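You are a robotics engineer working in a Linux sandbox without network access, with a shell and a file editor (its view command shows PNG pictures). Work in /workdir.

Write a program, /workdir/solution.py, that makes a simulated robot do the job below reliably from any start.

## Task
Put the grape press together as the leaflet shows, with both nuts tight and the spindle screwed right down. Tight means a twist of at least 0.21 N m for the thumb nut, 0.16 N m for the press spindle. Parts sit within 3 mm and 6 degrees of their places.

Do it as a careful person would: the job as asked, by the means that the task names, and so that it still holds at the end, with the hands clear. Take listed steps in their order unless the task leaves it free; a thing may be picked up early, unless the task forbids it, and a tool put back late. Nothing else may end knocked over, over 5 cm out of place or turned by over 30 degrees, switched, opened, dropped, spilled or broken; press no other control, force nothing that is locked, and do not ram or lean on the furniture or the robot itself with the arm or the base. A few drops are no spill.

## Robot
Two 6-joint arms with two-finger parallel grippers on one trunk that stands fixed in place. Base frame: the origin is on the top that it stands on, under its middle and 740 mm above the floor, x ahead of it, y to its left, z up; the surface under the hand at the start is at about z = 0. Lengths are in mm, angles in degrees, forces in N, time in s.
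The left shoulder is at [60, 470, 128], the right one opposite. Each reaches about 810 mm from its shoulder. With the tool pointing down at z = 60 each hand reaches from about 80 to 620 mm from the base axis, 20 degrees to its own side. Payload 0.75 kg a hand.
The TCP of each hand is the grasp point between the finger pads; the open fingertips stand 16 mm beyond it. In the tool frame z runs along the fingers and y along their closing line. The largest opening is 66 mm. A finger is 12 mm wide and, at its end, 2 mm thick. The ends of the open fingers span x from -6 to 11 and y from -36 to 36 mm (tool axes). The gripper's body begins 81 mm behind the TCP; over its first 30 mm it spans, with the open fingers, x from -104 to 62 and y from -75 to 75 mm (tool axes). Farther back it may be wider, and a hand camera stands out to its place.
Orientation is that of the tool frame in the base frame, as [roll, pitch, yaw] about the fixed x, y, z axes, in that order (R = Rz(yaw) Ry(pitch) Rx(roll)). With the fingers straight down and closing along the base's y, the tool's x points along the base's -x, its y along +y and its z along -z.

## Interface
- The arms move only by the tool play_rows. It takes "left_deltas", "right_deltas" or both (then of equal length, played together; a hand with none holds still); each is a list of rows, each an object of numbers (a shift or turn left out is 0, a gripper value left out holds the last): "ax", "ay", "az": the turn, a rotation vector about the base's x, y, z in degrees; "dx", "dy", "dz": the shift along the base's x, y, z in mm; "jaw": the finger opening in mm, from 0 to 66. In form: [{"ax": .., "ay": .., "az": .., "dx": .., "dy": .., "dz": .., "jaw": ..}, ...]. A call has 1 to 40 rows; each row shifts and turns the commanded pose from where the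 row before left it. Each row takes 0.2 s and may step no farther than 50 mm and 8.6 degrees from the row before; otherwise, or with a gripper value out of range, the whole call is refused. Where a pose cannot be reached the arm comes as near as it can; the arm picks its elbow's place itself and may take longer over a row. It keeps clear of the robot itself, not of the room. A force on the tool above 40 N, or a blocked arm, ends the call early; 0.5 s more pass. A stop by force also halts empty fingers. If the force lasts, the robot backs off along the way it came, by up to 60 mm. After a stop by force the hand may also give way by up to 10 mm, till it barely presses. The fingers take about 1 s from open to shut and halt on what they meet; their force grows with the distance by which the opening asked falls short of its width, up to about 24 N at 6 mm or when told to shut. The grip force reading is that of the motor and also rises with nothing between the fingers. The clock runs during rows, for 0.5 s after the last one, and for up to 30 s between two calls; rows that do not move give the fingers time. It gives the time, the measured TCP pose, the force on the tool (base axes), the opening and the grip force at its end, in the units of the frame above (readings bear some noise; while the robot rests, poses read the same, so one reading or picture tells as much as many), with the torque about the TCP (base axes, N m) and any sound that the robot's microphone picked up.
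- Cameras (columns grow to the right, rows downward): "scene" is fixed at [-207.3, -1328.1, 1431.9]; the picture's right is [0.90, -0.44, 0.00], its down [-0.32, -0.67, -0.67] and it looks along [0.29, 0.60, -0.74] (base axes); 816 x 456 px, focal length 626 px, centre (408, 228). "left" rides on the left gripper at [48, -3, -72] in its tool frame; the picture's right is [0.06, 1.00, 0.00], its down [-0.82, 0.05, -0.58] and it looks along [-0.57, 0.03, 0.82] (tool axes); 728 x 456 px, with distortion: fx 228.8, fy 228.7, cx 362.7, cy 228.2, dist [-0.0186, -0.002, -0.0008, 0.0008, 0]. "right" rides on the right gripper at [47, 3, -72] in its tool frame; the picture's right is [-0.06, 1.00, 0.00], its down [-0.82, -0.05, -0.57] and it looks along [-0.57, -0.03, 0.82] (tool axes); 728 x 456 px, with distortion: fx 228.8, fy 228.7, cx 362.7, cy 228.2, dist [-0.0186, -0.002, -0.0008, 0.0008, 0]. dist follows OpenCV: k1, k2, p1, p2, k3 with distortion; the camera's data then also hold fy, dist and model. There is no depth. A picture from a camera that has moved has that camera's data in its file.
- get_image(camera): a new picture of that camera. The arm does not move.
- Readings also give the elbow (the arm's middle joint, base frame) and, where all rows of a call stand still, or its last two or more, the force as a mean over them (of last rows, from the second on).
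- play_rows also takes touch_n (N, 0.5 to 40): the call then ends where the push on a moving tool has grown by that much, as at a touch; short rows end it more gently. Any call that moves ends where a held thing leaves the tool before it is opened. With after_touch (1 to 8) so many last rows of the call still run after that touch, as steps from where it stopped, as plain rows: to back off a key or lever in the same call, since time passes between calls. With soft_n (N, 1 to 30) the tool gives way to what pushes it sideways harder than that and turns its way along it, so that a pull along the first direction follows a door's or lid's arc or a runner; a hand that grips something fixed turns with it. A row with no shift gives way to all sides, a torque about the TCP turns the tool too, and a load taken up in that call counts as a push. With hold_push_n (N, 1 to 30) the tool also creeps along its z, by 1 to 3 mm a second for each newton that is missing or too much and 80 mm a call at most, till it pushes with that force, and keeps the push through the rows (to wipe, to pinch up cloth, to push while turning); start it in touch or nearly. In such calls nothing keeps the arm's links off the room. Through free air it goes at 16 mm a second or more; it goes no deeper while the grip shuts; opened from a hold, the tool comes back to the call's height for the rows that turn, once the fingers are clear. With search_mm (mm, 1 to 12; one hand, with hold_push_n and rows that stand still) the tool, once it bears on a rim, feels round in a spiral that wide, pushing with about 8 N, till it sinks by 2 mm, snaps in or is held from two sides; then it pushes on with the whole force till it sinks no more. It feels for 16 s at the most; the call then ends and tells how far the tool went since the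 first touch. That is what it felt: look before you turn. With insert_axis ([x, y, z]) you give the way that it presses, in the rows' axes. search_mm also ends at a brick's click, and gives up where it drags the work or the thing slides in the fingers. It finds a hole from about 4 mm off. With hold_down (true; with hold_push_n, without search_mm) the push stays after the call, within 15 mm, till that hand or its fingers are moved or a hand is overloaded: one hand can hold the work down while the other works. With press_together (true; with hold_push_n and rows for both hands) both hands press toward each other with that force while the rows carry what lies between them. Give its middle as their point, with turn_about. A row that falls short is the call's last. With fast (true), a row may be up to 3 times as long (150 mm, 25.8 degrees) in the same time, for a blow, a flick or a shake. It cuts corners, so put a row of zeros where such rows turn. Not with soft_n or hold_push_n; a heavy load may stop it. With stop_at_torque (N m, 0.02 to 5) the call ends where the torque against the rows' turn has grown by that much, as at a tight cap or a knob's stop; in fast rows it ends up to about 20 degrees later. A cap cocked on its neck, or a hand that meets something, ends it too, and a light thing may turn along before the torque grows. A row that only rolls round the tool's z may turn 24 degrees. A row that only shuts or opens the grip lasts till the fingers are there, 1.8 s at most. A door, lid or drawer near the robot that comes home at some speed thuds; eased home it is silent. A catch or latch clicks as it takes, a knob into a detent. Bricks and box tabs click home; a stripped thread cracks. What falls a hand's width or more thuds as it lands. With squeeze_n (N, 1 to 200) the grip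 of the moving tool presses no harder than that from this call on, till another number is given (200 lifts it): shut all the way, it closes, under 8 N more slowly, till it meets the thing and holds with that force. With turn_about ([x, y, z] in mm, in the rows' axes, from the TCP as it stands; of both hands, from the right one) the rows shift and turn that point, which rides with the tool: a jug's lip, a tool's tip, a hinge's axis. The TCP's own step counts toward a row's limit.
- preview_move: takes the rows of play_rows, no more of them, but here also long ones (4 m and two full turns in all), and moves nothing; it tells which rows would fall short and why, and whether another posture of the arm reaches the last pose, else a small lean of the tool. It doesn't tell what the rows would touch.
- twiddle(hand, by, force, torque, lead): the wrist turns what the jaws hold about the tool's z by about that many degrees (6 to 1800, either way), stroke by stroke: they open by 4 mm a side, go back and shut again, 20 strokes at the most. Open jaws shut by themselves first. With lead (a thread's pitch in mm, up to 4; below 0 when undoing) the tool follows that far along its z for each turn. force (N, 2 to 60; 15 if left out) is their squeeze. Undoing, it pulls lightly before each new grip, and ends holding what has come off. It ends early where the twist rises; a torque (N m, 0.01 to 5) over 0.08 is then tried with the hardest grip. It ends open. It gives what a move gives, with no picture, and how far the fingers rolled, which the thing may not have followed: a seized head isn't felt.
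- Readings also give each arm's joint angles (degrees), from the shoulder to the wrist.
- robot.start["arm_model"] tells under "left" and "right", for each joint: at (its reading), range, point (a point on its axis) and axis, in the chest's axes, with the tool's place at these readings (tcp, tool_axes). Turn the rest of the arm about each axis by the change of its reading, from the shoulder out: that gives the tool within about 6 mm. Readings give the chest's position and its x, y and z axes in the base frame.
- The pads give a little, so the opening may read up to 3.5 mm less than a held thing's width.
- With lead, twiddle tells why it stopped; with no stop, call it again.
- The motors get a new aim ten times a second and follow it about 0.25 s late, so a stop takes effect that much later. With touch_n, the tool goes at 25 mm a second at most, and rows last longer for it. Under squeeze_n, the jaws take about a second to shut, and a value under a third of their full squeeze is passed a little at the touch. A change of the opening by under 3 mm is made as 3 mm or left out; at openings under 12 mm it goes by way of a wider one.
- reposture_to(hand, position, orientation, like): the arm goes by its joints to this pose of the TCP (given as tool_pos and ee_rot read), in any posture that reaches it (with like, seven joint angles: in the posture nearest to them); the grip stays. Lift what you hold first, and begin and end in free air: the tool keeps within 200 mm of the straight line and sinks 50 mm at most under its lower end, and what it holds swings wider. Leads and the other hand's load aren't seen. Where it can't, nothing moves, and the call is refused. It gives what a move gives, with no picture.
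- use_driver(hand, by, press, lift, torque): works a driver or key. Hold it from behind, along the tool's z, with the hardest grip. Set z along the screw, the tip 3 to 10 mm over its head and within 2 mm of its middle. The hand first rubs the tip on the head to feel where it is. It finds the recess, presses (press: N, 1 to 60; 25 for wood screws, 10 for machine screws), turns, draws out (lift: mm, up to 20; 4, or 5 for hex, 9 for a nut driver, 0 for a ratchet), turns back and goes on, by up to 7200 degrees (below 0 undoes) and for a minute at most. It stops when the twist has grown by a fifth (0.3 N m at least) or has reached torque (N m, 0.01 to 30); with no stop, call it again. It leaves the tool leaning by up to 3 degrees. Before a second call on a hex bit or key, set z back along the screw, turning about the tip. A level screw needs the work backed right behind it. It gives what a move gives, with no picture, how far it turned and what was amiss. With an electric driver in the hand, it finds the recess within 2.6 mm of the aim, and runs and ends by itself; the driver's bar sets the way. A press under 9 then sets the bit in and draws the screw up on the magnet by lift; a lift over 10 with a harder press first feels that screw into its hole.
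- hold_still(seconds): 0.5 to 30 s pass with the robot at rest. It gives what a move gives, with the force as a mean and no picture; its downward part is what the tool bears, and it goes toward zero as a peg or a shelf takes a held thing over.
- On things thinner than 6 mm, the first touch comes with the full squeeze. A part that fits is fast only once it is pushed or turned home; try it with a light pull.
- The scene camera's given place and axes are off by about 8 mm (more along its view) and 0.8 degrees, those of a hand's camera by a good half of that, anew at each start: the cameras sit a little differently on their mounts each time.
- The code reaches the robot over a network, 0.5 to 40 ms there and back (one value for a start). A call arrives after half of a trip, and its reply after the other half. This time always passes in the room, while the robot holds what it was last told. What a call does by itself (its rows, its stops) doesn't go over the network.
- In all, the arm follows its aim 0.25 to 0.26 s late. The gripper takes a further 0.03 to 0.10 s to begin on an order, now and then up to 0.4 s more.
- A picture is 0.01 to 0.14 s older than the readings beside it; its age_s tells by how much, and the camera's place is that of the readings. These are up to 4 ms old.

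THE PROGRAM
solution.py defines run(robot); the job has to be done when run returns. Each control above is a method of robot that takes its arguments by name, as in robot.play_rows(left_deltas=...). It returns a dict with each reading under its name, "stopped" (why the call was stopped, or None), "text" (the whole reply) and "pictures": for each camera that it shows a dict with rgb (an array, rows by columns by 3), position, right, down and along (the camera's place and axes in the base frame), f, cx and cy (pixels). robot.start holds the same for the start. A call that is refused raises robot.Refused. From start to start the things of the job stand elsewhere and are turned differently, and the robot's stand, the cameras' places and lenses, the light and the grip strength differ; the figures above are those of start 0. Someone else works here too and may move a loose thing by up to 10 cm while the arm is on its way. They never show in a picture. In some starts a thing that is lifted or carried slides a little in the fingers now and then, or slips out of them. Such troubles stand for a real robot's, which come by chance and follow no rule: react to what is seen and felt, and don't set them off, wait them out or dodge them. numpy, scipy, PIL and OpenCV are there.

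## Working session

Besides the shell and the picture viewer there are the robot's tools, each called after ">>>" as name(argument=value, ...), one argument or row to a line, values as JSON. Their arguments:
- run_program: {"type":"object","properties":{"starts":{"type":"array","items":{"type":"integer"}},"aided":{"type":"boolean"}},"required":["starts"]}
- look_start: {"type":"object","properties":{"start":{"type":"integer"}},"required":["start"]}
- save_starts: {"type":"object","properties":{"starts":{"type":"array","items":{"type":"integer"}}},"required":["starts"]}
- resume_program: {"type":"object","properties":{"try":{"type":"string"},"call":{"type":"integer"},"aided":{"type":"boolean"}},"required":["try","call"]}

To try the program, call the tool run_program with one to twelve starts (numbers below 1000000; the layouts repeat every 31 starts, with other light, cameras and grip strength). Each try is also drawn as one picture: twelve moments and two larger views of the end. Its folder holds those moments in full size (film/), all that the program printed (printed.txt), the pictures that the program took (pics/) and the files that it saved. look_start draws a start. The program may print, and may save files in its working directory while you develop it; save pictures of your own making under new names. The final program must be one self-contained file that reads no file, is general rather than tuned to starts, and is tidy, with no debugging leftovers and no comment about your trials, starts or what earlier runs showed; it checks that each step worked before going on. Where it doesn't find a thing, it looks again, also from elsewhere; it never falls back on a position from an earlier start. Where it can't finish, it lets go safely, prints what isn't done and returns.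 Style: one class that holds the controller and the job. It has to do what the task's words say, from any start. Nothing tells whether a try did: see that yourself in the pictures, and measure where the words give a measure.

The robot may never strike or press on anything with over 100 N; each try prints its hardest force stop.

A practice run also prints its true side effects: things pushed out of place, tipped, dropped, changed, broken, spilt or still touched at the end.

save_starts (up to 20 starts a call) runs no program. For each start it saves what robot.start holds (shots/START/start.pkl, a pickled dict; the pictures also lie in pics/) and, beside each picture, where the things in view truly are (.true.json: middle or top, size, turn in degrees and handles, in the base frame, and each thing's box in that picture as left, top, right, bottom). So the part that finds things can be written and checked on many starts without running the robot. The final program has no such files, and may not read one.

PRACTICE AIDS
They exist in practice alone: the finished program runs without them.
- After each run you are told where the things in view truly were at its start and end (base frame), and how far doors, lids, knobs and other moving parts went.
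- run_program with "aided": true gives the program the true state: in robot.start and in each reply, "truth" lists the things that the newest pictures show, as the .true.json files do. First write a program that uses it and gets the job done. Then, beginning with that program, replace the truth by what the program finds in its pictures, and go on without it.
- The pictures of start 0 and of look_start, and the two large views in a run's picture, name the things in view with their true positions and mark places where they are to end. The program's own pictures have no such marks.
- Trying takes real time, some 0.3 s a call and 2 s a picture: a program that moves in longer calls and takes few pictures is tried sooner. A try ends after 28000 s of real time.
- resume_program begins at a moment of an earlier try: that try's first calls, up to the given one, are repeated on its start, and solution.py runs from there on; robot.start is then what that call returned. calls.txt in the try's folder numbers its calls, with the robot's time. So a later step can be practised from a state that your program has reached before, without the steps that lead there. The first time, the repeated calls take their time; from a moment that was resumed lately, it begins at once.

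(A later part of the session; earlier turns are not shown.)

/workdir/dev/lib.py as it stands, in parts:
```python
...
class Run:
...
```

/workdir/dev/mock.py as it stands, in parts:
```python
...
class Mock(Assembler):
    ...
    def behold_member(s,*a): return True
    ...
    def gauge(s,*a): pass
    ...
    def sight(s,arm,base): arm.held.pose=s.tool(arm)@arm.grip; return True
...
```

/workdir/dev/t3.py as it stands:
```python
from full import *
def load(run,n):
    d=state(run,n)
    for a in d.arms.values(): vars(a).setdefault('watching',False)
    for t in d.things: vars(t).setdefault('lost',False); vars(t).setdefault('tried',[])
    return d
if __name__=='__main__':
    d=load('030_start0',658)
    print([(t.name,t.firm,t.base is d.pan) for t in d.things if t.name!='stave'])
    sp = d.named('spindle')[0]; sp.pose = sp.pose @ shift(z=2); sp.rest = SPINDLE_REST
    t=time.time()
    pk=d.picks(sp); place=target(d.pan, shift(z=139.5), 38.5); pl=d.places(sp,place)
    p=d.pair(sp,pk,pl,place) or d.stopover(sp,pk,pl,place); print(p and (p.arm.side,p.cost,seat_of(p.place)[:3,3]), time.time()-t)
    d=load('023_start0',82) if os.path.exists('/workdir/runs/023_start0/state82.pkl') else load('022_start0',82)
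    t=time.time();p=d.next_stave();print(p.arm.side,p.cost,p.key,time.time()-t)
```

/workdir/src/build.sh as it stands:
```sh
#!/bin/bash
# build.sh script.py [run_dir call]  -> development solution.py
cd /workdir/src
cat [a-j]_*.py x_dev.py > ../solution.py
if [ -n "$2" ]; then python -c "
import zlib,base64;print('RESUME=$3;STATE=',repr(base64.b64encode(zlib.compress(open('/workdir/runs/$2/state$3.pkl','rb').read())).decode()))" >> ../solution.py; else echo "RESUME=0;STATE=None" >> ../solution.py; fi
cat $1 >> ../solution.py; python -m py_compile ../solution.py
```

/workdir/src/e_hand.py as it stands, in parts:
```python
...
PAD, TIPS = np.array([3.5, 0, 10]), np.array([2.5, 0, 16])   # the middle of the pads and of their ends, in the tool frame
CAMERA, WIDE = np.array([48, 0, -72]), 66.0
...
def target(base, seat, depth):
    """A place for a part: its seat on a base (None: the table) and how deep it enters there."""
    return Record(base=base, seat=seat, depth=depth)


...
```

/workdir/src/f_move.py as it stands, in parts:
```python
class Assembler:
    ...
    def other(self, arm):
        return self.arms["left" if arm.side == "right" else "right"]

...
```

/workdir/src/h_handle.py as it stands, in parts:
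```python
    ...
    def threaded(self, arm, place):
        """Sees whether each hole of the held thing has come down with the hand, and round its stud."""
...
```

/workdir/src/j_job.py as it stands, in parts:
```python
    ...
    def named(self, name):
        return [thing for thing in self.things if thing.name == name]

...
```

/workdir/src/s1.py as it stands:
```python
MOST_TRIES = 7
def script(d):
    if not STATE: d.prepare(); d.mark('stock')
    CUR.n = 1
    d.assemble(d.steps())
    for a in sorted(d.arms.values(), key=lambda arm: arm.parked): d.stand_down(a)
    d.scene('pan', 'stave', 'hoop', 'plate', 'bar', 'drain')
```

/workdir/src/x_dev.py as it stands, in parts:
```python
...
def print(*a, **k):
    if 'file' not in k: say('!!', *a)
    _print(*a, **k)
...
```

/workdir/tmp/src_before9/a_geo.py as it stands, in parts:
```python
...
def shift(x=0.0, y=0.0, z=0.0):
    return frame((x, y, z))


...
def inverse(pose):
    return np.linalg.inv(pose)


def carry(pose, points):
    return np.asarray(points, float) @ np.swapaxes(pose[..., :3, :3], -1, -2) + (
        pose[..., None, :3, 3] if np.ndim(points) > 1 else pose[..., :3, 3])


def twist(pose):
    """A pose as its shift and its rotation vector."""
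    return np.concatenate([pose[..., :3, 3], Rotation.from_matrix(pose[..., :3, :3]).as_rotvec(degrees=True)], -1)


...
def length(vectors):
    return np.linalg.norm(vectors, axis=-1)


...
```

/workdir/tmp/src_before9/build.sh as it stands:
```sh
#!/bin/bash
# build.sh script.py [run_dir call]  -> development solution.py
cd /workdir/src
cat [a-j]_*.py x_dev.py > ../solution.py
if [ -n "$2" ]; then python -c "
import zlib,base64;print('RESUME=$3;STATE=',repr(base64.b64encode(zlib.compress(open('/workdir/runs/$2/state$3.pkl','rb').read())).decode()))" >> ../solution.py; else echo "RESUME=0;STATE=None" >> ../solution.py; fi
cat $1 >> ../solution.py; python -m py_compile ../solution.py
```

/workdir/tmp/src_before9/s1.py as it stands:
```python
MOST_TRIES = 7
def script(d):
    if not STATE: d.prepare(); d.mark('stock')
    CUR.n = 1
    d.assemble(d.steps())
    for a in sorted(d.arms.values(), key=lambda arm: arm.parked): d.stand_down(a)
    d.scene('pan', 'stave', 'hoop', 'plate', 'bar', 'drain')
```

```bash
cd /workdir/dev; cat full.py | head -30; cat > t24.py <<'EOF'
from t3 import *
np.set_printoptions(precision=1,suppress=True,linewidth=200)
class Off(Assembler):
    def snap(s,arm): return s.queue.pop(0)
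    def view(s,n): return s.R.view(n)
    def tool(s,arm,joints=None): return s.T if joints is None and arm.held else super().tool(arm,joints)
for run,st,ns in (('042_start4',728,[[740],[742],[748]]),('042_start4',802,[[815],[817,818],[820,821],[829,830]])):
    d=load(run,st); d.__class__=Off; d.R=Run(run)
    for q in ns:
        m=d.R.meta[q[0]]; arm=d.arms[m['side']]; arm.joints=m['joints']; arm.gap=m['gap']; arm.width=30; d.T=m['tool']
        arm.held=[t for t in d.named('thumb nut') if t.base is None][0]; arm.grip=arm.first_grip=m['grip']
        w=d.other(arm); w.watching=len(q)>1
        if w.watching: w.joints=d.R.meta[q[1]]['joints']
        d.queue=list(q); t=time.time(); r=d.sight(arm,d.pan)
        print(q,r,twist(inverse(d.pan.pose)@arm.held.pose),round(time.time()-t,1))
        tool=d.T; ray = carry(tool, PAD) - carry(tool, CAMERA); print('   aside',np.clip(30 + 30 * length(ray[:2]) / ray[2], 0, 30) * -tool[:2, 0] / length(tool[:2, 0]))
        d.queue=[q[0]]; print('   threaded', d.threaded(arm,target(d.pan,shift(115*np.sign(twist(inverse(d.pan.pose)@arm.held.pose)[0]),0,176),40)))
d=load('042_start4',757); d.__class__=Off; d.R=Run('042_start4'); nut=[t for t in d.named('thumb nut') if t.base is d.pan][0]; arm=d.arms['left']
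for n in (762,765,771,776,781,787,793):
    d.queue=[n]; p=nut.pose; t=time.time(); d.gauge(arm,nut); print(n,twist(inverse(d.pan.pose)@nut.pose),twist(inverse(p)@nut.pose),d.behold_member(d.R.view(n),Record(**vars(nut)),nut.pose),round(time.time()-t,1))
EOF
python t24.py
```

```text
import sys,pickle,glob,time,io,os
os.chdir('/workdir/tmp')
src=''.join(open(f).read() for f in sorted(glob.glob('/workdir/src/[a-j]_*.py')))
exec(compile(src,'src','exec'))
_lib=open('/workdir/dev/lib.py').read(); sys.path.insert(0,'/workdir/dev'); exec(_lib[_lib.index('from mont'):])
SHAPES={k:v for k,v in globals().items() if isinstance(v,Record) and hasattr(v,'solids')}
class Up(pickle.Unpickler):
    def persistent_load(s,k): return SHAPES[k]
def state(run,n):
    d=Assembler.__new__(Assembler); vars(d).update(Up(open(glob.glob(f'/workdir/runs/{run}*/state{n}.pkl')[0],'rb')).load()); return d
[740] True [-115.5   -6.3  207.3   -0.4    0.2    1. ] 0.9
   aside [  4.9 -13.1]
   threaded False
[742] True [-112.9   -2.   192.1    0.4    1.    -0.2] 0.9
   aside [  4.9 -13.8]
   threaded True
[748] True [-116.2    0.1  194.6   -1.    -0.5   -0.2] 0.9
   aside [  4.3 -12.5]
   threaded True
[815] True [113.9   2.3 206.2   0.6   0.9   0.1] 0.9
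   aside [ 0. -0.]
   threaded True
[817, 818] True [114.1   2.  205.    0.7   1.1   0.3] 3.7
   aside [ 0. -0.]
   threaded True
[820, 821] True [113.6   2.4 197.2   0.9   0.1   0.2] 3.8
   aside [ 0. -0.]
   threaded True
[829, 830] True [116.   -2.2 197.6   2.1   2.9   0.1] 3.7
   aside [ 0. -0.]
   threaded True
762 [-115.     0.   175.3   -0.     0.     0.4] [ 1.4  1.1 -0.   0.2  0.2  0.3] True 0.9
765 [-115.    -0.   177.5   -0.    -0.     0.2] [-0.6 -1.  -0.1 -0.2 -0.3  0.4] True 1.4
771 [-115.     0.   175.9   -0.    -0.    -0.2] [-0.3  0.6 -1.7  0.  -0.1 -0.6] True 1.2
776 [-115.     0.   174.6    0.    -0.    -0.5] [ 0.   0.2 -1.  -0.1  0.  -0.4] True 1.4
781 [-115.     0.   172.5   -0.    -0.    -0.9] [-0.1 -0.1 -2.1  0.1  0.1 -0.5] True 1.5
787 [-115.    -0.   171.1    0.     0.    -1.8] [-1.4  2.3 -1.7  0.  -0.1 -1.8] True 1.4
793 [-115.    -0.   168.6   -0.     0.    -2.8] [ 0.3  0.9 -0.8 -0.   0.3 -1.4] True 1.2
```

```bash
cd /workdir/src; ./build.sh s1.py
```

```text
(no output)
```

>>> run_program(
  starts=[43,4,3,5,8,9,10,11],
  aided=true,
)

```text
start 43: the program ran to its end; ended at 1846 s after 955 calls; force stops 0; side effects: none; picture: runs/043_start43/film.png
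truly, at the start (base frame, mm): grape press pan middle [340.0, -76.0, 94.0], turned -5.0 degrees; drain board middle [364.0, -360.0, 17.0], turned 109.0 degrees; oak stave middle [174.0, 215.0, 51.0], turned -93.0 degrees; oak stave middle [172.0, 169.0, 51.0], turned -93.0 degrees; oak stave middle [170.0, 123.0, 51.0], turned -93.0 degrees; oak stave middle [228.0, 213.0, 51.0], turned -93.0 degrees; oak stave middle [226.0, 167.0, 51.0], turned -93.0 degrees; oak stave middle [224.0, 121.0, 51.0], turned -93.0 degrees; oak stave middle [170.0, -315.0, 51.0], turned -79.0 degrees; oak stave middle [178.0, -360.0, 51.0], turned -79.0 degrees; oak stave middle [214.0, -259.0, 51.0], turned -79.0 degrees; oak stave middle [223.0, -305.0, 51.0], turned -79.0 degrees; oak stave middle [231.0, -350.0, 51.0], turned -79.0 degrees; basket hoop middle [420.0, 195.0, 9.0], turned -102.0 degrees; pressing plate middle [520.0, -512.0, 43.0], turned 85.0 degrees; press crossbar middle [237.0, 405.0, 14.0], turned -98.0 degrees
truly, at the end (base frame, mm): grape press pan middle [340.0, -76.0, 94.0], turned -3.0 degrees; oak stave middle [282.0, -28.0, 69.0], turned -123.0 degrees; oak stave middle [271.0, -62.0, 69.0], turned -92.0 degrees; oak stave middle [403.0, -33.0, 69.0], turned -62.0 degrees; oak stave middle [309.0, -3.0, 69.0], turned 26.0 degrees; oak stave middle [345.0, 5.0, 69.0], turned -3.0 degrees; oak stave middle [380.0, -6.0, 69.0], turned -33.0 degrees; oak stave middle [373.0, -128.0, 69.0], turned -152.0 degrees; oak stave middle [303.0, -124.0, 69.0], turned 147.0 degrees; oak stave middle [400.0, -103.0, 69.0], turned 57.0 degrees; oak stave middle [279.0, -97.0, 69.0], turned -63.0 degrees; oak stave middle [337.0, -135.0, 69.0], turned 178.0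 degrees; oak stave middle [411.0, -69.0, 69.0], turned -92.0 degrees; basket hoop middle [340.0, -66.0, 109.0], turned -67.0 degrees; pressing plate middle [341.0, -63.0, 83.0], turned 144.0 degrees; press crossbar middle [342.0, -64.0, 164.0], turned -3.0 degrees

start 4: the program ran to its end; ended at 2359 s after 1382 calls; force stops 1, the hardest at 40 N; side effects: gp spindle is still touched; picture: runs/043_start4/film.png
truly, at the start (base frame, mm): grape press pan middle [389.0, -6.0, 94.0], turned -11.0 degrees; drain board middle [549.0, -232.0, 17.0], turned -100.0 degrees; oak stave middle [278.0, 266.0, 51.0], turned -90.0 degrees; oak stave middle [278.0, 220.0, 51.0], turned -90.0 degrees; oak stave middle [278.0, 174.0, 51.0], turned -90.0 degrees; oak stave middle [332.0, 266.0, 51.0], turned -90.0 degrees; oak stave middle [332.0, 220.0, 51.0], turned -90.0 degrees; oak stave middle [332.0, 174.0, 51.0], turned -90.0 degrees; oak stave middle [301.0, -194.0, 51.0], turned -87.0 degrees; oak stave middle [303.0, -240.0, 51.0], turned -87.0 degrees; oak stave middle [306.0, -286.0, 51.0], turned -87.0 degrees; oak stave middle [355.0, -191.0, 51.0], turned -87.0 degrees; oak stave middle [357.0, -237.0, 51.0], turned -87.0 degrees; oak stave middle [360.0, -283.0, 51.0], turned -87.0 degrees; basket hoop middle [464.0, 243.0, 9.0], turned -81.0 degrees; pressing plate middle [549.0, -417.0, 43.0], turned -111.0 degrees
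truly, at the end (base frame, mm): grape press pan middle [394.0, -10.0, 94.0], turned -7.0 degrees; oak stave middle [403.0, 71.0, 69.0], turned -6.0 degrees; oak stave middle [339.0, 43.0, 69.0], turned -127.0 degrees; oak stave middle [459.0, 29.0, 69.0], turned -67.0 degrees; oak stave middle [326.0, 10.0, 69.0], turned 83.0 degrees; oak stave middle [367.0, 66.0, 69.0], turned 24.0 degrees; oak stave middle [437.0, 58.0, 69.0], turned -36.0 degrees; oak stave middle [465.0, -7.0, 69.0], turned 83.0 degrees; oak stave middle [451.0, -40.0, 69.0], turned -127.0 degrees; oak stave middle [353.0, -55.0, 69.0], turned 143.0 degrees; oak stave middle [423.0, -62.0, 69.0], turned -157.0 degrees; oak stave middle [331.0, -26.0, 69.0], turned -67.0 degrees; oak stave middle [387.0, -67.0, 69.0], turned 173.0 degrees; basket hoop middle [397.0, 0.0, 109.0], turned -53.0 degrees; pressing plate middle [395.0, 2.0, 83.0], turned -67.0 degrees; press crossbar middle [394.0, 2.0, 164.0], turned -7.0 degrees
Setback: the fingers did not get round the thumb nut.
Setback: the fingers slid off the thumb nut.
Setback: the spindle has moved.
Setback: the spindle is not seen on its thread.
Setback: the fingers slid off the spindle.
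Setback: the fingers slid off the spindle.
Setback: the fingers slid off the spindle.
Setback: the fingers slid off the spindle.
Setback: the fingers slid off the spindle.
FAILED 1382 RuntimeError('a step was tried too often')

start 3: the program ran to its end; ended at 1757 s after 911 calls; force stops 0; side effects: none; picture: runs/043_start3/film.png
truly, at the start (base frame, mm): grape press pan middle [308.0, 81.0, 94.0], turned 179.0 degrees; drain board middle [410.0, -125.0, 17.0], turned -83.0 degrees; oak stave middle [185.0, 352.0, 51.0], turned -127.0 degrees; oak stave middle [157.0, 316.0, 51.0], turned -127.0 degrees; oak stave middle [129.0, 279.0, 51.0], turned -127.0 degrees; oak stave middle [228.0, 319.0, 51.0], turned -127.0 degrees; oak stave middle [200.0, 283.0, 51.0], turned -127.0 degrees; oak stave middle [172.0, 246.0, 51.0], turned -127.0 degrees; oak stave middle [251.0, -89.0, 51.0], turned -86.0 degrees; oak stave middle [254.0, -135.0, 51.0], turned -86.0 degrees; oak stave middle [258.0, -181.0, 51.0], turned -86.0 degrees; oak stave middle [305.0, -85.0, 51.0], turned -86.0 degrees; oak stave middle [308.0, -131.0, 51.0], turned -86.0 degrees; oak stave middle [311.0, -177.0, 51.0], turned -86.0 degrees; basket hoop middle [363.0, 313.0, 9.0], turned 1.0 degrees; pressing plate middle [374.0, -385.0, 43.0], turned -74.0 degrees
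truly, at the end (base frame, mm): grape press pan middle [305.0, 83.0, 94.0], turned 178.0 degrees; oak stave middle [308.0, 142.0, 69.0], turned -2.0 degrees; oak stave middle [273.0, 134.0, 69.0], turned 28.0 degrees; oak stave middle [342.0, 131.0, 69.0], turned -32.0 degrees; oak stave middle [234.0, 75.0, 69.0], turned 88.0 degrees; oak stave middle [375.0, 69.0, 69.0], turned -93.0 degrees; oak stave middle [245.0, 109.0, 69.0], turned -122.0 degrees; oak stave middle [338.0, 10.0, 69.0], turned -152.0 degrees; oak stave middle [364.0, 34.0, 69.0], turned -123.0 degrees; oak stave middle [302.0, 1.0, 69.0], turned 178.0 degrees; oak stave middle [367.0, 104.0, 69.0], turned -62.0 degrees; oak stave middle [242.0, 40.0, 69.0], turned -63.0 degrees; oak stave middle [267.0, 12.0, 69.0], turned 148.0 degrees; basket hoop middle [304.0, 72.0, 109.0], turned -35.0 degrees; pressing plate middle [303.0, 72.0, 83.0], turned -4.0 degrees; press crossbar middle [305.0, 71.0, 164.0], turned -2.0 degrees
Setback: the spindle has moved.

start 5: the program ran to its end; ended at 2245 s after 1088 calls; force stops 0; side effects: none; picture: runs/043_start5/film.png
truly, at the start (base frame, mm): grape press pan middle [401.0, 101.0, 94.0], turned 175.0 degrees; drain board middle [496.0, -169.0, 17.0], turned -83.0 degrees; oak stave middle [265.0, 375.0, 51.0], turned -93.0 degrees; oak stave middle [262.0, 329.0, 51.0], turned -93.0 degrees; oak stave middle [260.0, 283.0, 51.0], turned -93.0 degrees; oak stave middle [319.0, 372.0, 51.0], turned -93.0 degrees; oak stave middle [316.0, 326.0, 51.0], turned -93.0 degrees; oak stave middle [314.0, 280.0, 51.0], turned -93.0 degrees; oak stave middle [254.0, -123.0, 51.0], turned -59.0 degrees; oak stave middle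 [277.0, -163.0, 51.0], turned -59.0 degrees; oak stave middle [301.0, -202.0, 51.0], turned -59.0 degrees; oak stave middle [300.0, -96.0, 51.0], turned -59.0 degrees; oak stave middle [324.0, -135.0, 51.0], turned -59.0 degrees; oak stave middle [347.0, -175.0, 51.0], turned -59.0 degrees; basket hoop middle [460.0, 394.0, 9.0], turned 11.0 degrees; pressing plate middle [466.0, -333.0, 43.0], turned 169.0 degrees
truly, at the end (base frame, mm): grape press pan middle [401.0, 101.0, 94.0], turned 175.0 degrees; drain board middle [400.0, 90.0, 41.0], turned -60.0 degrees; oak stave middle [265.0, 375.0, 51.0], turned -93.0 degrees; oak stave middle [262.0, 329.0, 51.0], turned -93.0 degrees; oak stave middle [260.0, 283.0, 51.0], turned -93.0 degrees; oak stave middle [470.0, 83.0, 69.0], turned -95.0 degrees; oak stave middle [316.0, 326.0, 51.0], turned -93.0 degrees; oak stave middle [314.0, 280.0, 51.0], turned -93.0 degrees; oak stave middle [241.0, -102.0, 51.0], turned -57.0 degrees; oak stave middle [266.0, -141.0, 51.0], turned -57.0 degrees; oak stave middle [331.0, 96.0, 69.0], turned -95.0 degrees; oak stave middle [287.0, -73.0, 51.0], turned -57.0 degrees; oak stave middle [312.0, -112.0, 51.0], turned -57.0 degrees; oak stave middle [358.0, -186.0, 33.0], turned 122.0 degrees; basket hoop middle [460.0, 394.0, 9.0], turned 11.0 degrees; pressing plate middle [466.0, -333.0, 43.0], turned 169.0 degrees
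Setback: the stave does not go in.
Setback: the rack was not found.
Setback: the rack was not found.
Setback: the rack was not found.
Setback: the rack was not found.
Setback: the rack was not found.
Setback: the rack was not found.
Setback: the rack was not found.
FAILED 1088 RuntimeError('a step was tried too often')

start 8: the program ran to its end; ended at 1868 s after 1019 calls; force stops 0; side effects: none; picture: runs/043_start8/film.png
truly, at the start (base frame, mm): grape press pan middle [434.0, -126.0, 94.0], turned 88.0 degrees; drain board middle [466.0, -393.0, 17.0], turned -90.0 degrees; oak stave middle [136.0, 110.0, 51.0], turned -65.0 degrees; oak stave middle [155.0, 68.0, 51.0], turned -65.0 degrees; oak stave middle [175.0, 26.0, 51.0], turned -65.0 degrees; oak stave middle [185.0, 133.0, 51.0], turned -65.0 degrees; oak stave middle [204.0, 91.0, 51.0], turned -65.0 degrees; oak stave middle [224.0, 49.0, 51.0], turned -65.0 degrees; oak stave middle [302.0, -323.0, 51.0], turned -92.0 degrees; oak stave middle [301.0, -369.0, 51.0], turned -92.0 degrees; oak stave middle [299.0, -415.0, 51.0], turned -92.0 degrees; oak stave middle [356.0, -325.0, 51.0], turned -92.0 degrees; oak stave middle [355.0, -371.0, 51.0], turned -92.0 degrees; oak stave middle [353.0, -417.0, 51.0], turned -92.0 degrees; basket hoop middle [486.0, 251.0, 9.0], turned 92.0 degrees; pressing plate middle [435.0, -609.0, 43.0], turned -73.0 degrees
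truly, at the end (base frame, mm): grape press pan middle [442.0, -115.0, 94.0], turned 96.0 degrees; oak stave middle [439.0, -185.0, 69.0], turned -174.0 degrees; oak stave middle [367.0, -88.0, 69.0], turned -114.0 degrees; oak stave middle [390.0, -59.0, 69.0], turned -143.0 degrees; oak stave middle [488.0, -74.0, 69.0], turned -54.0 degrees; oak stave middle [403.0, -180.0, 69.0], turned 157.0 degrees; oak stave middle [473.0, -172.0, 69.0], turned -144.0 degrees; oak stave middle [374.0, -158.0, 69.0], turned -54.0 degrees; oak stave middle [362.0, -124.0, 69.0], turned -84.0 degrees; oak stave middle [501.0, -108.0, 69.0], turned -84.0 degrees; oak stave middle [495.0, -143.0, 69.0], turned -113.0 degrees; oak stave middle [424.0, -46.0, 69.0], turned 6.0 degrees; basket hoop middle [430.0, -115.0, 109.0], turned 180.0 degrees; pressing plate middle [432.0, -114.0, 83.0], turned -7.0 degrees; press crossbar middle [432.0, -117.0, 164.0], turned -84.0 degrees; thumb nut middle [472.0, -391.0, 7.0], turned -143.0 degrees
Setback: the pan is not where it was.
Setback: the pan was not seen again.
Setback: the pan was not seen again.
Setback: the pan was not seen again.
Setback: the pan was not seen again.
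Setback: the pan was not seen again.
Setback: the pan was not seen again.
Setback: the pan was not seen again.
FAILED 1019 RuntimeError('a step was tried too often')

start 9: the program ran to its end; ended at 1790 s after 955 calls; force stops 3, the hardest at 40 N; side effects: none; picture: runs/043_start9/film.png
truly, at the start (base frame, mm): grape press pan middle [299.0, -145.0, 94.0], turned -179.0 degrees; drain board middle [476.0, -379.0, 17.0], turned -99.0 degrees; oak stave middle [301.0, 168.0, 51.0], turned -94.0 degrees; oak stave middle [298.0, 122.0, 51.0], turned -94.0 degrees; oak stave middle [295.0, 76.0, 51.0], turned -94.0 degrees; oak stave middle [355.0, 164.0, 51.0], turned -94.0 degrees; oak stave middle [352.0, 119.0, 51.0], turned -94.0 degrees; oak stave middle [349.0, 73.0, 51.0], turned -94.0 degrees; oak stave middle [278.0, -314.0, 51.0], turned -90.0 degrees; oak stave middle [278.0, -360.0, 51.0], turned -90.0 degrees; oak stave middle [278.0, -406.0, 51.0], turned -90.0 degrees; oak stave middle [332.0, -314.0, 51.0], turned -90.0 degrees; oak stave middle [332.0, -360.0, 51.0], turned -90.0 degrees; oak stave middle [332.0, -406.0, 51.0], turned -90.0 degrees; basket hoop middle [596.0, 221.0, 9.0], turned -30.0 degrees; pressing plate middle [408.0, -549.0, 43.0], turned 175.0 degrees
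truly, at the end (base frame, mm): grape press pan middle [297.0, -148.0, 94.0], turned -178.0 degrees; oak stave middle [357.0, -122.0, 69.0], turned -58.0 degrees; oak stave middle [335.0, -218.0, 69.0], turned -147.0 degrees; oak stave middle [360.0, -191.0, 69.0], turned -118.0 degrees; oak stave middle [236.0, -126.0, 69.0], turned 62.0 degrees; oak stave middle [227.0, -161.0, 69.0], turned -88.0 degrees; oak stave middle [238.0, -196.0, 69.0], turned -58.0 degrees; oak stave middle [265.0, -221.0, 69.0], turned 152.0 degrees; oak stave middle [260.0, -100.0, 69.0], turned -148.0 degrees; oak stave middle [295.0, -88.0, 69.0], turned -178.0 degrees; oak stave middle [300.0, -228.0, 69.0], turned -178.0 degrees; oak stave middle [330.0, -96.0, 69.0], turned -28.0 degrees; oak stave middle [367.0, -156.0, 69.0], turned -88.0 degrees; basket hoop middle [298.0, -159.0, 109.0], turned -58.0 degrees; pressing plate middle [299.0, -157.0, 83.0], turned -122.0 degrees; press crossbar middle [298.0, -158.0, 164.0], turned -178.0 degrees
Setback: the arm was stopped on its way.
Setback: the arm was stopped on its way.
Setback: the fingers did not get round the spindle.

start 10: the program ran to its end; ended at 1623 s after 928 calls; force stops 0; side effects: gp pan is still touched; picture: runs/043_start10/film.png
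truly, at the start (base frame, mm): grape press pan middle [374.0, 39.0, 94.0], turned -90.0 degrees; drain board middle [435.0, -186.0, 17.0], turned -118.0 degrees; oak stave middle [114.0, 288.0, 51.0], turned -99.0 degrees; oak stave middle [107.0, 242.0, 51.0], turned -99.0 degrees; oak stave middle [101.0, 197.0, 51.0], turned -99.0 degrees; oak stave middle [168.0, 280.0, 51.0], turned -99.0 degrees; oak stave middle [161.0, 234.0, 51.0], turned -99.0 degrees; oak stave middle [154.0, 189.0, 51.0], turned -99.0 degrees; oak stave middle [239.0, -139.0, 51.0], turned -119.0 degrees; oak stave middle [216.0, -179.0, 51.0], turned -119.0 degrees; oak stave middle [194.0, -219.0, 51.0], turned -119.0 degrees; oak stave middle [286.0, -165.0, 51.0], turned -119.0 degrees; oak stave middle [263.0, -205.0, 51.0], turned -119.0 degrees; oak stave middle [241.0, -246.0, 51.0], turned -119.0 degrees; basket hoop middle [425.0, 290.0, 9.0], turned -90.0 degrees; pressing plate middle [405.0, -386.0, 43.0], turned -15.0 degrees
truly, at the end (base frame, mm): grape press pan middle [386.0, 28.0, 94.0], turned -96.0 degrees; oak stave middle [391.0, -43.0, 69.0], turned -6.0 degrees; oak stave middle [454.0, -14.0, 69.0], turned 54.0 degrees; oak stave middle [461.0, 56.0, 69.0], turned -66.0 degrees; oak stave middle [467.0, 20.0, 69.0], turned -96.0 degrees; oak stave middle [426.0, -37.0, 69.0], turned -156.0 degrees; oak stave middle [356.0, -30.0, 69.0], turned 144.0 degrees; basket hoop middle [397.0, 27.0, 109.0], turned 178.0 degrees; pressing plate middle [397.0, 29.0, 83.0], turned 10.0 degrees; press crossbar middle [398.0, 26.0, 164.0], turned 84.0 degrees; thumb nut middle [386.0, -87.0, 175.0], turned 97.0 degrees; press spindle middle [240.0, -475.0, 14.0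], turned 81.0 degrees; stave holder middle [238.0, -194.0, 13.0], turned -119.0 degrees; leaflet middle [639.0, 27.0, 133.0], turned -87.0 degrees; spindle holder middle [235.0, -365.0, 30.0], turned -90.0 degrees; stave holder middle [134.0, 239.0, 13.0], turned -98.0 degrees
Setback: the fingers slid off the thumb nut.
Setback: the fingers slid off the thumb nut.
Setback: the fingers slid off the thumb nut.
Setback: the fingers slid off the thumb nut.
Setback: the fingers slid off the thumb nut.
Setback: the fingers slid off the thumb nut.
Setback: the fingers slid off the thumb nut.
FAILED 928 RuntimeError('a step was tried too often')

start 11: the program ran to its end; ended at 1731 s after 913 calls; force stops 0; side effects: none; picture: runs/043_start11/film.png
truly, at the start (base frame, mm): grape press pan middle [332.0, 87.0, 94.0], turned 172.0 degrees; drain board middle [466.0, -165.0, 17.0], turned 31.0 degrees; oak stave middle [307.0, 372.0, 51.0], turned -90.0 degrees; oak stave middle [307.0, 326.0, 51.0], turned -90.0 degrees; oak stave middle [308.0, 280.0, 51.0], turned -90.0 degrees; oak stave middle [361.0, 373.0, 51.0], turned -90.0 degrees; oak stave middle [361.0, 327.0, 51.0], turned -90.0 degrees; oak stave middle [362.0, 281.0, 51.0], turned -90.0 degrees; oak stave middle [182.0, -124.0, 51.0], turned -76.0 degrees; oak stave middle [193.0, -169.0, 51.0], turned -76.0 degrees; oak stave middle [204.0, -213.0, 51.0], turned -76.0 degrees; oak stave middle [234.0, -111.0, 51.0], turned -76.0 degrees; oak stave middle [245.0, -156.0, 51.0], turned -76.0 degrees; oak stave middle [256.0, -200.0, 51.0], turned -76.0 degrees; basket hoop middle [488.0, 322.0, 9.0], turned -175.0 degrees; pressing plate middle [648.0, -259.0, 43.0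], turned 18.0 degrees
truly, at the end (base frame, mm): grape press pan middle [331.0, 89.0, 94.0], turned 170.0 degrees; oak stave middle [341.0, 148.0, 69.0], turned -9.0 degrees; oak stave middle [305.0, 144.0, 69.0], turned 20.0 degrees; oak stave middle [373.0, 132.0, 69.0], turned -40.0 degrees; oak stave middle [260.0, 90.0, 69.0], turned 81.0 degrees; oak stave middle [394.0, 102.0, 69.0], turned -70.0 degrees; oak stave middle [275.0, 123.0, 69.0], turned -130.0 degrees; oak stave middle [398.0, 67.0, 69.0], turned -100.0 degrees; oak stave middle [383.0, 34.0, 69.0], turned -130.0 degrees; oak stave middle [353.0, 13.0, 69.0], turned -159.0 degrees; oak stave middle [284.0, 25.0, 69.0], turned -40.0 degrees; oak stave middle [264.0, 54.0, 69.0], turned -70.0 degrees; oak stave middle [318.0, 10.0, 69.0], turned 170.0 degrees; basket hoop middle [330.0, 78.0, 109.0], turned 138.0 degrees; pressing plate middle [331.0, 78.0, 83.0], turned 83.0 degrees; press crossbar middle [330.0, 77.0, 164.0], turned -10.0 degrees
```

```bash
cd /workdir/dev; cat sm.py; python sm.py 043_start43 043_start4 043_start3 043_start5 043_start8 043_start9 043_start10 043_start11
```

```text
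"""sm.py run : one line per part"""
import sys,re,glob
for r in sys.argv[1:]:
    print('#',r); cur=''; n0=0
    for l in open(glob.glob(f'/workdir/runs/{r}*')[0]+'/log.txt'):
        w=l.split()
        if len(w)>2 and w[1]=='pick':
            m=re.search(r'pick (.*?) (left|right) at.* w (\d+) tilt (\d+) cost ([\d.]+)',l); cur+=f' [{m[1][:5]} {m[2][0]} w{m[3]} t{m[4]} c{m[5]}]'
        elif len(w)>2 and w[1]=='height': cur+=' '+w[2]
        elif len(w)>2 and w[1]=='line_up': cur+=f' L{w[2]}'
        elif len(w)>2 and w[1]=='sight' and w[2]=='False': cur+=' blind'
        elif len(w)>2 and w[1]=='stance': cur+=f' stance {w[2]} {w[3]}'
        elif len(w)>2 and w[1]=='wind':
            a,b=map(float,w[2].split('>')); cur+= f' tw{w[5]}' if b-a<9 else '' if w[3]=='True' else ' stop'
        elif len(w)>2 and w[1]=='gauge': cur+=' g'+l.split(']')[0].split()[-1]
        elif l.startswith('!!'): cur+=' !!'+l[3:].strip().replace('Setback: ','')
        elif 'stopped' in l and 'torque' not in l and l[0].isdigit(): cur+=f' <{w[0]} '+l.split('):')[-1][:40].strip()+'>'
        elif l.startswith('=='):
            n=int(re.search(r'call (\d+)',l)[1])
            if w[1] not in('trouble','recovered','on'): print(f'{n:4d} +{n-n0:3d} {w[1]:6s} {w[-2]} {w[-1]}',cur[:420]); cur=''; n0=n
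# 043_start43
  79 + 79 stock  t=210 cpu=95 
 108 + 29 drain  t=241 cpu=97  [drain r w17 t1 c0.1] L8 10.5 5.4 0.4
 133 + 25 stave  t=276 cpu=103  [stave r w28 t10 c3.3] L4 6.1 -0.0
 166 + 33 stave  t=321 cpu=110  [stave l w12 t30 c5.9] L2 14.0 13.9 L6 8.1 -1.0
 193 + 27 stave  t=356 cpu=116  [stave l w12 t20 c2.9] L3 6.9 -1.8
 221 + 28 stave  t=392 cpu=122  [stave l w12 t10 c1.9] L4 5.1 0.6
 258 + 37 stave  t=434 cpu=127  [stave l w12 t10 c1.6] L7 4.9 0.9
 305 + 47 stave  t=503 cpu=137  [stave l w12 t0 c1.2] L2 15.3 14.9 L2 L2 15.5 15.3 L4 L1 7.0 -0.8
 337 + 32 stave  t=542 cpu=142  [stave l w12 t0 c1.2] L8 6.0 0.6
 372 + 35 stave  t=590 cpu=147  [stave r w12 t10 c1.4] L8 9.3 3.5 3.5
 398 + 26 stave  t=625 cpu=151  [stave r w12 t10 c1.1] L3 6.5 1.2
 427 + 29 stave  t=658 cpu=154  [stave r w12 t10 c1.4] L4 6.7 2.0 1.5
 453 + 26 stave  t=693 cpu=158  [stave r w12 t0 c0.7] L3 8.4 3.5 3.0
 497 + 44 stave  t=757 cpu=166  [stave r w12 t0 c0.9] L3 L0 18.0 18.0 L4 16.8 16.8 L1 6.8 1.5
 524 + 27 hoop   t=795 cpu=173  [hoop l w19 t0 c3.1] L4 L0 9.0 0.3
 557 + 33 pressing t=864 cpu=193  [press r w34 t0 c0.1] blind L4 71.7 0.7
 634 + 77 beam   t=993 cpu=223  [beam l w32 t13 c9.7] 1.5 [beam r w32 t20 c7.2] L1 38.9 38.9 L4 38.5 38.5 L1 31.9 31.9 L3 L0 38.3 38.2 L1 35.8 29.4 29.4 0.8
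 660 + 26 thumb  t=1035 cpu=233  [thumb l w30 t24 c5.8] L1 1.7 1.7 1.4
 706 + 46 thumb  t=1214 cpu=242  stance right 0 g175.6 g174.3 g172.7 g170.7 g169.3 stop g167.6 tw0.28 tw0.33 tw0.38
 762 + 56 thumb  t=1298 cpu=254  [thumb l w30 t42 c6.1] L4 10.0 9.4 L7 9.6 9.5 L3 0.1 0.1 -1.2
 847 + 85 thumb  t=1532 cpu=264  stance right 14 g176.3 g174.4 g173. g171.3 g169.5 stop g168.2 tw0.39 g168.2 tw0.37
 883 + 36 spindle t=1586 cpu=279  [spind r w9 t37 c2.2] L3 L3 L3 32.4 -2.0
 950 + 67 spindle t=1838 cpu=301  stance right 2 g138.1 g135. g133.9 g130.7 g128.8 stop g128.3 tw0.29 tw0.28
 955 +  5 end    t=1846 cpu=301 
# 043_start4
  83 + 83 stock  t=218 cpu=106 
 106 + 23 drain  t=249 cpu=109  [drain r w17 t11 c0.7] L1 6.6 0.4
 136 + 30 stave  t=295 cpu=116  [stave r w12 t36 c4.7] L4 4.6 0.5
 161 + 25 stave  t=333 cpu=121  [stave l w28 t10 c4.2] L4 6.3 -0.3
 191 + 30 stave  t=372 cpu=127  [stave l w12 t20 c2.0] L6 3.9 3.6 3.3
 221 + 30 stave  t=408 cpu=133  [stave l w12 t10 c1.1] L3 5.8 1.0
 259 + 38 stave  t=455 cpu=140  [stave l w12 t10 c1.5] L2 16.7 16.8 L8 4.0 2.8 1.9
 290 + 31 stave  t=497 cpu=145  [stave r w12 t10 c1.4] L5 6.7 0.4
 321 + 31 stave  t=537 cpu=152  [stave r w12 t10 c1.2] L3 6.5 4.1 4.2
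 352 + 31 stave  t=574 cpu=159  [stave r w12 t10 c1.5] L2 5.3 1.2
 384 + 32 stave  t=613 cpu=164  [stave r w12 t0 c0.8] L6 6.1 0.7
 414 + 30 stave  t=651 cpu=168  [stave r w12 t0 c1.0] L4 8.8 -0.4
 443 + 29 stave  t=689 cpu=171  [stave l w12 t0 c0.8] L5 5.8 1.9 1.6
 469 + 26 stave  t=722 cpu=175  [stave l w12 t0 c1.0] L1 4.4 1.9 1.6
 496 + 27 hoop   t=762 cpu=187  [hoop l w19 t1 c2.9] blind L0 6.3 6.8 7.4 blind L1 5.6 1.5
 528 + 32 pressing t=826 cpu=204  [press r w34 t20 c1.1] blind L5 71.7 -0.1
 563 + 35 beam   t=872 cpu=209  [beam l w32 t20 c2.4] L5 39.4 38.9 L4 27.2 27.2 1.5
 596 + 33 thumb  t=916 cpu=216  [thumb l w30 t1 c0.5] L1 10.2 10.0 L1 12.3 -0.3 -0.3 -0.1
 646 + 50 thumb  t=1101 cpu=226  stance left 0 g176.1 g175.7 g174.1 g172.5 g170.9 g169.2 stop g169.8 tw0.02 tw0.14 tw0.28 tw0.35 tw0.38
 705 + 59 thumb  t=1187 cpu=241  [thumb l w30 t43 c5.9] L4 9.9 9.8 L3 9.5 9.4 L3 -0.2 -0.2 L1 0.6 0.6 -1.9
1198 +493 thumb  t=1915 cpu=315  stance right 28 g175.8 g174.5 g172.5 g171. g168.9 stop g168.1 !!the fingers did not get round the thumb nut. stance right 28 g168.1 g168.3 tw0.09 tw0.05 tw0.05 tw0.08 tw-0.05 tw0.16 tw0.24 tw0.31 g168.6 tw0.09 tw0.15 tw0.12 tw0.02 tw0.01 tw0.17 tw0.20 tw0.34 g168.5 tw0.07 tw0.01 tw0.06 tw0.08 tw0.07 tw0.14 tw0.22 tw0.31 g168.8 tw0.01 tw0.07 tw0.06 tw0.08 tw0.09 tw0.15 tw0.19 tw0.24 g168.5 tw0.09 tw0.10 tw-0.06 tw0.0
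1270 + 72 spindle t=2062 cpu=375  [spind r w9 t24 c7.8] 1.8 -1.5 [spind r w9 t24 c2.5] !!the spindle has moved. [spind r w9 t1 c3.1] blind L3 42.3 42.4 L4 31.8 2.4 2.5
1382 +112 end    t=2359 cpu=465  stance right 18 g139.9 <1278 the force on the tool passed its limit> stop !!the spindle is not seen on its thread. stance left 20 g139.8 stop g138.6 stop g137.8 !!the fingers slid off the spindle. <1331 the held thing left the tool; the comma> stance left 18 g137.1 !!the fingers slid off the spindle. <1347 the held thing left the tool; the comma> stance left 18 g137. !!the fingers slid off the spindle. <1361 the hel
# 043_start3
  79 + 79 stock  t=196 cpu=91 
 104 + 25 drain  t=224 cpu=93  [drain r w17 t9 c1.6] L3 8.0 0.1
 134 + 30 stave  t=264 cpu=100  [stave l w28 t10 c3.2] L5 8.1 -0.9
 160 + 26 stave  t=298 cpu=105  [stave l w28 t10 c2.3] L5 6.1 -0.8
 188 + 28 stave  t=334 cpu=111  [stave l w12 t20 c2.0] L3 5.6 0.1
 234 + 46 stave  t=386 cpu=119  [stave r w12 t10 c2.4] L5 17.6 17.6 L5 5.8 1.3
 290 + 56 stave  t=458 cpu=127  [stave r w12 t10 c1.3] L8 15.3 15.3 L4 13.4 13.3 L7 3.2 -0.3
 319 + 29 stave  t=495 cpu=133  [stave r w12 t0 c1.7] L8 8.9 -0.3
 350 + 31 stave  t=533 cpu=137  [stave r w12 t10 c1.4] L7 4.1 -0.5
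 377 + 27 stave  t=566 cpu=142  [stave r w12 t0 c1.1] L3 8.3 -0.8
 401 + 24 stave  t=601 cpu=147  [stave l w12 t10 c1.6] L1 7.4 0.9
 429 + 28 stave  t=641 cpu=152  [stave l w12 t10 c1.2] L2 7.7 0.4
 454 + 25 stave  t=676 cpu=156  [stave l w12 t0 c0.8] L1 5.5 1.0
 483 + 29 stave  t=714 cpu=159  [stave l w12 t0 c1.0] L4 5.0 1.2
 515 + 32 hoop   t=767 cpu=172  [hoop l w19 t1 c2.5] blind L3 7.3 -0.5
 543 + 28 pressing t=807 cpu=177  [press r w34 t20 c1.7] L6 65.7 2.3 0.8
 570 + 27 beam   t=847 cpu=182  [beam l w32 t0 c0.3] L4 28.9 28.9 0.7
 599 + 29 thumb  t=885 cpu=187  [thumb l w30 t25 c4.6] L3 12.5 1.7 1.7 -0.1
 650 + 51 thumb  t=1063 cpu=196  stance left 0 g176.9 g176.2 g174.2 g172.9 g170.9 stop g169.4 tw0.26 tw0.37
 682 + 32 thumb  t=1101 cpu=201  [thumb l w30 t10 c1.0] L4 -2.8 -2.8 -2.3
 780 + 98 thumb  t=1396 cpu=215  stance left 12 g173.6 g172.3 g171.2 g169.7 g168.4 g167.3 g166.3 stop g165.8 tw0.37 g166.1 tw0.34 tw0.43Traceback (most recent call last):
  File "/workdir/dev/sm.py", line 8, in <module>
    m=re.search(r'pick (.*?) (left|right) at.* w (\d+) tilt (\d+) cost ([\d.]+)',l); cur+=f' [{m[1][:5]} {m[2][0]} w{m[3]} t{m[4]} c{m[5]}]'
                                                                                               ~^^^
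TypeError: 'NoneType' object is not subscriptable
```

```bash
cd /workdir/dev; grep -n " pick " ../runs/043_start3/log.txt | tail -3 | cut -c1-200; sed -i "s/w (\\\\d+) tilt/w ([\\\\d.]+) tilt/" sm.py; python sm.py 043_start3 | tail -3;  python sm.py 043_start5 043_start8 043_start9 043_start10 043_start11 | grep -v "stave  .*\] L[0-9]* [0-9.]* [-0-9. ]*$"
```

```text
873:781 pick spindle right at [  40.5 -215.    11.4] w 11.5 tilt 47 cost 16.6 to [ 395.  -109.4   13.2]
883:800 pick spindle right at [ 395.  -109.4   13.2] w 9 tilt 142 cost 2.2 to [303.8  66.3 140.7]
897:812 pick spindle right at [ 387.  -112.7   10.8] w 9 tilt 37 cost 2.9 to [303.8  66.3 140.7]
 845 + 65 spindle t=1515 cpu=243  [spind r w11.5 t47 c16.6] 0.9 [spind r w9 t142 c2.2] !!the spindle has moved. [spind r w9 t37 c2.9] L8 31.6 3.6 0.8
 906 + 61 spindle t=1751 cpu=263  stance left 0 g139. g136.2 g134. g131.4 g128.9 stop g126.9 tw0.31 tw0.25
 911 +  5 end    t=1757 cpu=264 
# 043_start5
  83 + 83 stock  t=219 cpu=98 
 112 + 29 drain  t=251 cpu=101  [drain r w17 t30 c2.3] L5 10.0 3.2 1.3
1088 +912 end    t=2245 cpu=946  [stave r w12 t24 c3.5] L5 L2 11.0 10.9 L5 11.9 11.8 L8 11.2 11.0 L5 10.9 10.5 L12 L2 10.4 10.4 L5 10.5 10.0 L8 L3 L3 10.6 10.5 L12 13.3 9.9 L4 L10 10.1 10.1 L4 L2 10.9 10.7 L10 L5 L6 13.0 12.9 L6 L6 11.5 10.3 L7 L5 L7 10.1 9.9 L12 10.0 9.8 !!the stave does not go in. L1 15.2 13.5 -8.6 [stave r w12 t30 c3.6] !!the rack was not found. !!the rack was not found. !!the rack was not found. !!the rack was not found. !!the 
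# 043_start8
  81 + 81 stock  t=208 cpu=90 
 116 + 35 drain  t=250 cpu=93  [drain r w17 t2 c0.1] L6 L1 11.3 6.5 0.3
 247 + 39 stave  t=424 cpu=114  [stave r w12 t30 c5.2] L7 L3 L1 3.8 -2.4
 279 + 32 stave  t=463 cpu=119  [stave r w12 t20 c3.9] L3 15.0 15.0 L4 6.8 -0.4
 368 + 33 stave  t=577 cpu=135  [stave r w12 t12 c1.4] L4 L0 5.6 0.7
 438 + 40 stave  t=663 cpu=144  [stave r w12 t0 c0.8] L9 13.7 13.6 L4 7.0 -0.7
 514 + 53 stave  t=765 cpu=156  [stave r w12 t0 c1.0] L4 L6 16.3 15.9 L4 16.4 16.2 L4 7.8 1.5
 543 + 29 hoop   t=810 cpu=161  [hoop l w19 t42 c6.1] L6 5.4 0.8
 578 + 35 pressing t=883 cpu=181  [press r w34 t0 c0.1] blind L3 72.2 1.2
 637 + 59 beam   t=989 cpu=204  [beam l w32 t2 c1.9] 0.5 [beam r w32 t10 c1.2] blind L3 30.6 30.6 1.9 1.7
 752 +115 thumb  t=1182 cpu=262  [thumb l w30 t24 c3.4] blind L2 13.0 12.7 blind L1 13.3 13.3 L1 14.9 14.8 L8 14.9 14.7 L1 13.6 13.6 L3 13.4 13.1 L3 14.2 13.9 blind L5 13.8 13.8 L6 3.8 3.8 1.3
 913 +161 thumb  t=1567 cpu=275  stance right 18 g176.9 g176. g174.8 g173.6 g172.6 g171.7 g170.6 stop g169.8 tw-0.03 tw-0.02 tw0.06 tw0.05 tw0.17 tw0.27 tw0.37 g169.7 tw0.15 tw0.10 tw-0.10 tw-0.04 tw0.02 tw0.21 tw0.38
1019 +106 end    t=1868 cpu=472  [thumb l w30 t21 c4.5] -0.7 [thumb r w30 t0 c0.9] blind blind !!the pan is not where it was. -2.1 !!the pan was not seen again. !!the pan was not seen again. !!the pan was not seen again. !!the pan was not seen again. !!the pan was not seen again. !!the pan was not seen again. !!the pan was not seen again. !!FAILED 1019 RuntimeError('a step was tried too often')
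# 043_start9
  79 + 79 stock  t=210 cpu=100 
 104 + 25 drain  t=239 cpu=102  [drain r w17 t2 c0.1] L4 8.2 0.2
 164 + 36 stave  t=313 cpu=116  [stave r w12 t42 c5.7] L5 14.5 14.6 L4 9.1 -0.2
 298 + 40 stave  t=495 cpu=141  [stave r w12 t30 c3.1] L5 14.9 15.0 L5 7.9 -0.1
 336 + 38 stave  t=538 cpu=148  [stave r w12 t0 c0.8] L3 L3 L6 7.7 -0.4
 534 + 88 stave  t=790 cpu=192  [stave r w12 t0 c0.8] L2 16.9 16.7 L3 16.6 16.7 L5 20.9 20.8 L4 20.3 20.2 L5 20.7 20.6 L1 L2 18.6 18.5 L1 19.6 19.5 L3 8.5 1.1
 569 + 35 hoop   t=857 cpu=212  [hoop l w19 t30 c5.3] blind L4 8.0 0.9
 603 + 34 pressing t=927 cpu=233  [press r w34 t0 c0.1] blind L4 72.8 -1.0
 683 + 80 beam   t=1042 cpu=241  [beam l w32 t10 c6.8] 2.3 2.4 [beam r w32 t25 c5.7] <638 the force on the tool passed its limit> !!the arm was stopped on its way. <643 the force on the tool passed its limit> !!the arm was stopped on its way. 1.8 1.2 [beam r w32 t0 c0.7] L5 30.6 30.6 1.3
 711 + 28 thumb  t=1081 cpu=248  [thumb l w30 t36 c5.5] L1 1.1 1.1 1.1
 759 + 48 thumb  t=1261 cpu=256  stance right 0 g175. g173.3 g171.8 g170.6 g169.2 stop g167.6 tw0.32 tw0.39
 792 + 33 thumb  t=1300 cpu=264  [thumb r w30 t42 c5.5] L1 10.4 0.1 0.1 -2.4
 841 + 49 thumb  t=1468 cpu=273  stance right 0 g175.4 g175.6 g174.4 g173.6 g171.4 stop g169.6 tw0.18 tw-0.03 tw0.01 tw0.10 tw0.29 tw0.29
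 868 + 27 spindle t=1509 cpu=287  [spind r w9 t180 c2.2] L4 34.1 30.3 -1.0
 950 + 82 spindle t=1785 cpu=319  stance right 0 g139.3 <881 the force on the tool passed its limit> !!the fingers did not get round the spindle. stance right 0 g140. g135.8 g133.2 g130.3 g128.2 stop g128.9 tw0.31 tw0.33
 955 +  5 end    t=1790 cpu=319 
# 043_start10
  83 + 83 stock  t=223 cpu=98 
 118 + 35 drain  t=263 cpu=101  [drain r w17 t18 c1.2] L10 11.6 2.2 0.6
 218 + 35 stave  t=404 cpu=117  [stave l w28 t24 c4.0] L4 L6 4.7 3.2 2.8
 393 + 50 stave  t=616 cpu=144  [stave l w12 t0 c1.6] L10 L2 L3 15.4 15.4 L3 L0 5.1 -0.2
 453 + 60 stave  t=680 cpu=148  [stave l w12 t0 c2.3] L12 17.7 17.7 L8 L9 9.8 3.5 3.2 3.1
 498 + 45 stave  t=730 cpu=154  [stave r w12 t10 c1.2] L8 18.6 18.6 L2 L0 8.3 3.0 3.5
 549 + 51 stave  t=806 cpu=169  [stave r w12 t10 c1.4] L10 17.6 17.6 L4 5.6 2.2 2.1
 607 + 31 hoop   t=889 cpu=179  [hoop l w19 t1 c2.8] L4 4.1 2.2 2.5
 645 + 38 pressing t=962 cpu=198  [press r w34 t30 c2.2] blind L6 73.9 69.4 2.9 5.0
 675 + 30 beam   t=1010 cpu=203  [beam l w32 t10 c1.7] L3 29.0 29.0 1.6 1.1
 706 + 31 thumb  t=1050 cpu=209  [thumb l w30 t0 c0.4] L4 13.5 1.1 1.1 1.4
 754 + 48 thumb  t=1224 cpu=217  stance left 0 g176.9 g175.1 g173.5 g171.8 g170.4 stop g169.4 tw0.03 tw-0.01 tw0.09 tw0.27 tw0.33 tw0.41
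 786 + 32 thumb  t=1262 cpu=223  [thumb l w30 t29 c5.5] L6 -0.6 -0.6 -2.5
 928 +142 end    t=1623 cpu=256  stance right 6 g175.9 <801 the held thing left the tool; the comma> !!the fingers slid off the thumb nut. stance right 6 g175.4 !!the fingers slid off the thumb nut. stance right 6 g175.5 <839 the held thing left the tool; the comma> !!the fingers slid off the thumb nut. stance right 6 g174.4 <854 the held thing left the tool; the comma> !!the fingers slid off the thumb nut. stance right 6 g173. !!the fingers slid o
# 043_start11
  79 + 79 stock  t=202 cpu=92 
 107 + 28 drain  t=233 cpu=94  [drain r w17 t20 c1.6] L8 8.6 -0.1
 222 + 36 stave  t=388 cpu=118  [stave r w12 t10 c2.3] L3 15.2 15.2 L4 3.3 0.6
 456 + 69 stave  t=689 cpu=166  [stave l w12 t0 c0.7] L3 18.5 17.8 L2 16.3 15.8 L2 L6 15.3 15.1 L2 15.1 14.3 L2 L1 9.5 4.6 1.4
 505 + 49 stave  t=755 cpu=174  [stave l w12 t0 c0.9] L7 15.2 15.1 L5 15.6 15.5 L3 9.5 0.6
 530 + 25 hoop   t=788 cpu=179  [hoop l w19 t1 c2.6] L3 6.5 6.5 6.8
 557 + 27 pressing t=829 cpu=183  [press r w34 t30 c2.0] L2 71.7 1.0
 603 + 46 beam   t=896 cpu=192  [beam l w32 t0 c0.4] L3 39.0 34.2 L5 L1 29.7 29.7 L2 32.3 32.3 0.9
 629 + 26 thumb  t=930 cpu=199  [thumb l w30 t1 c1.0] L3 5.0 5.0 0.1
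 682 + 53 thumb  t=1120 cpu=208  stance left 0 g176.1 g174.7 g173.5 g172.1 g170.2 g168.8 stop g168.1 tw0.28 tw0.37
 710 + 28 thumb  t=1157 cpu=213  [thumb l w30 t23 c2.4] L1 3.5 3.5 -0.2
 798 + 88 thumb  t=1403 cpu=225  stance left 14 g175.4 g174.1 g172.2 g170.4 g169.2 stop g168. tw0.21 tw0.31 tw0.36 tw0.45 g167.5 tw-0.09 tw0.01 tw0.23 tw0.42
 840 + 42 spindle t=1475 cpu=243  [spind r w9 t25 c6.8] 0.5 [spind r w9 t142 c2.2] L1 29.2 -0.6
 908 + 68 spindle t=1725 cpu=262  stance left 0 g138. g137.1 g134.8 g132. g129.8 stop g127.2 tw0.26 tw0.24
 913 +  5 end    t=1731 cpu=262 
```

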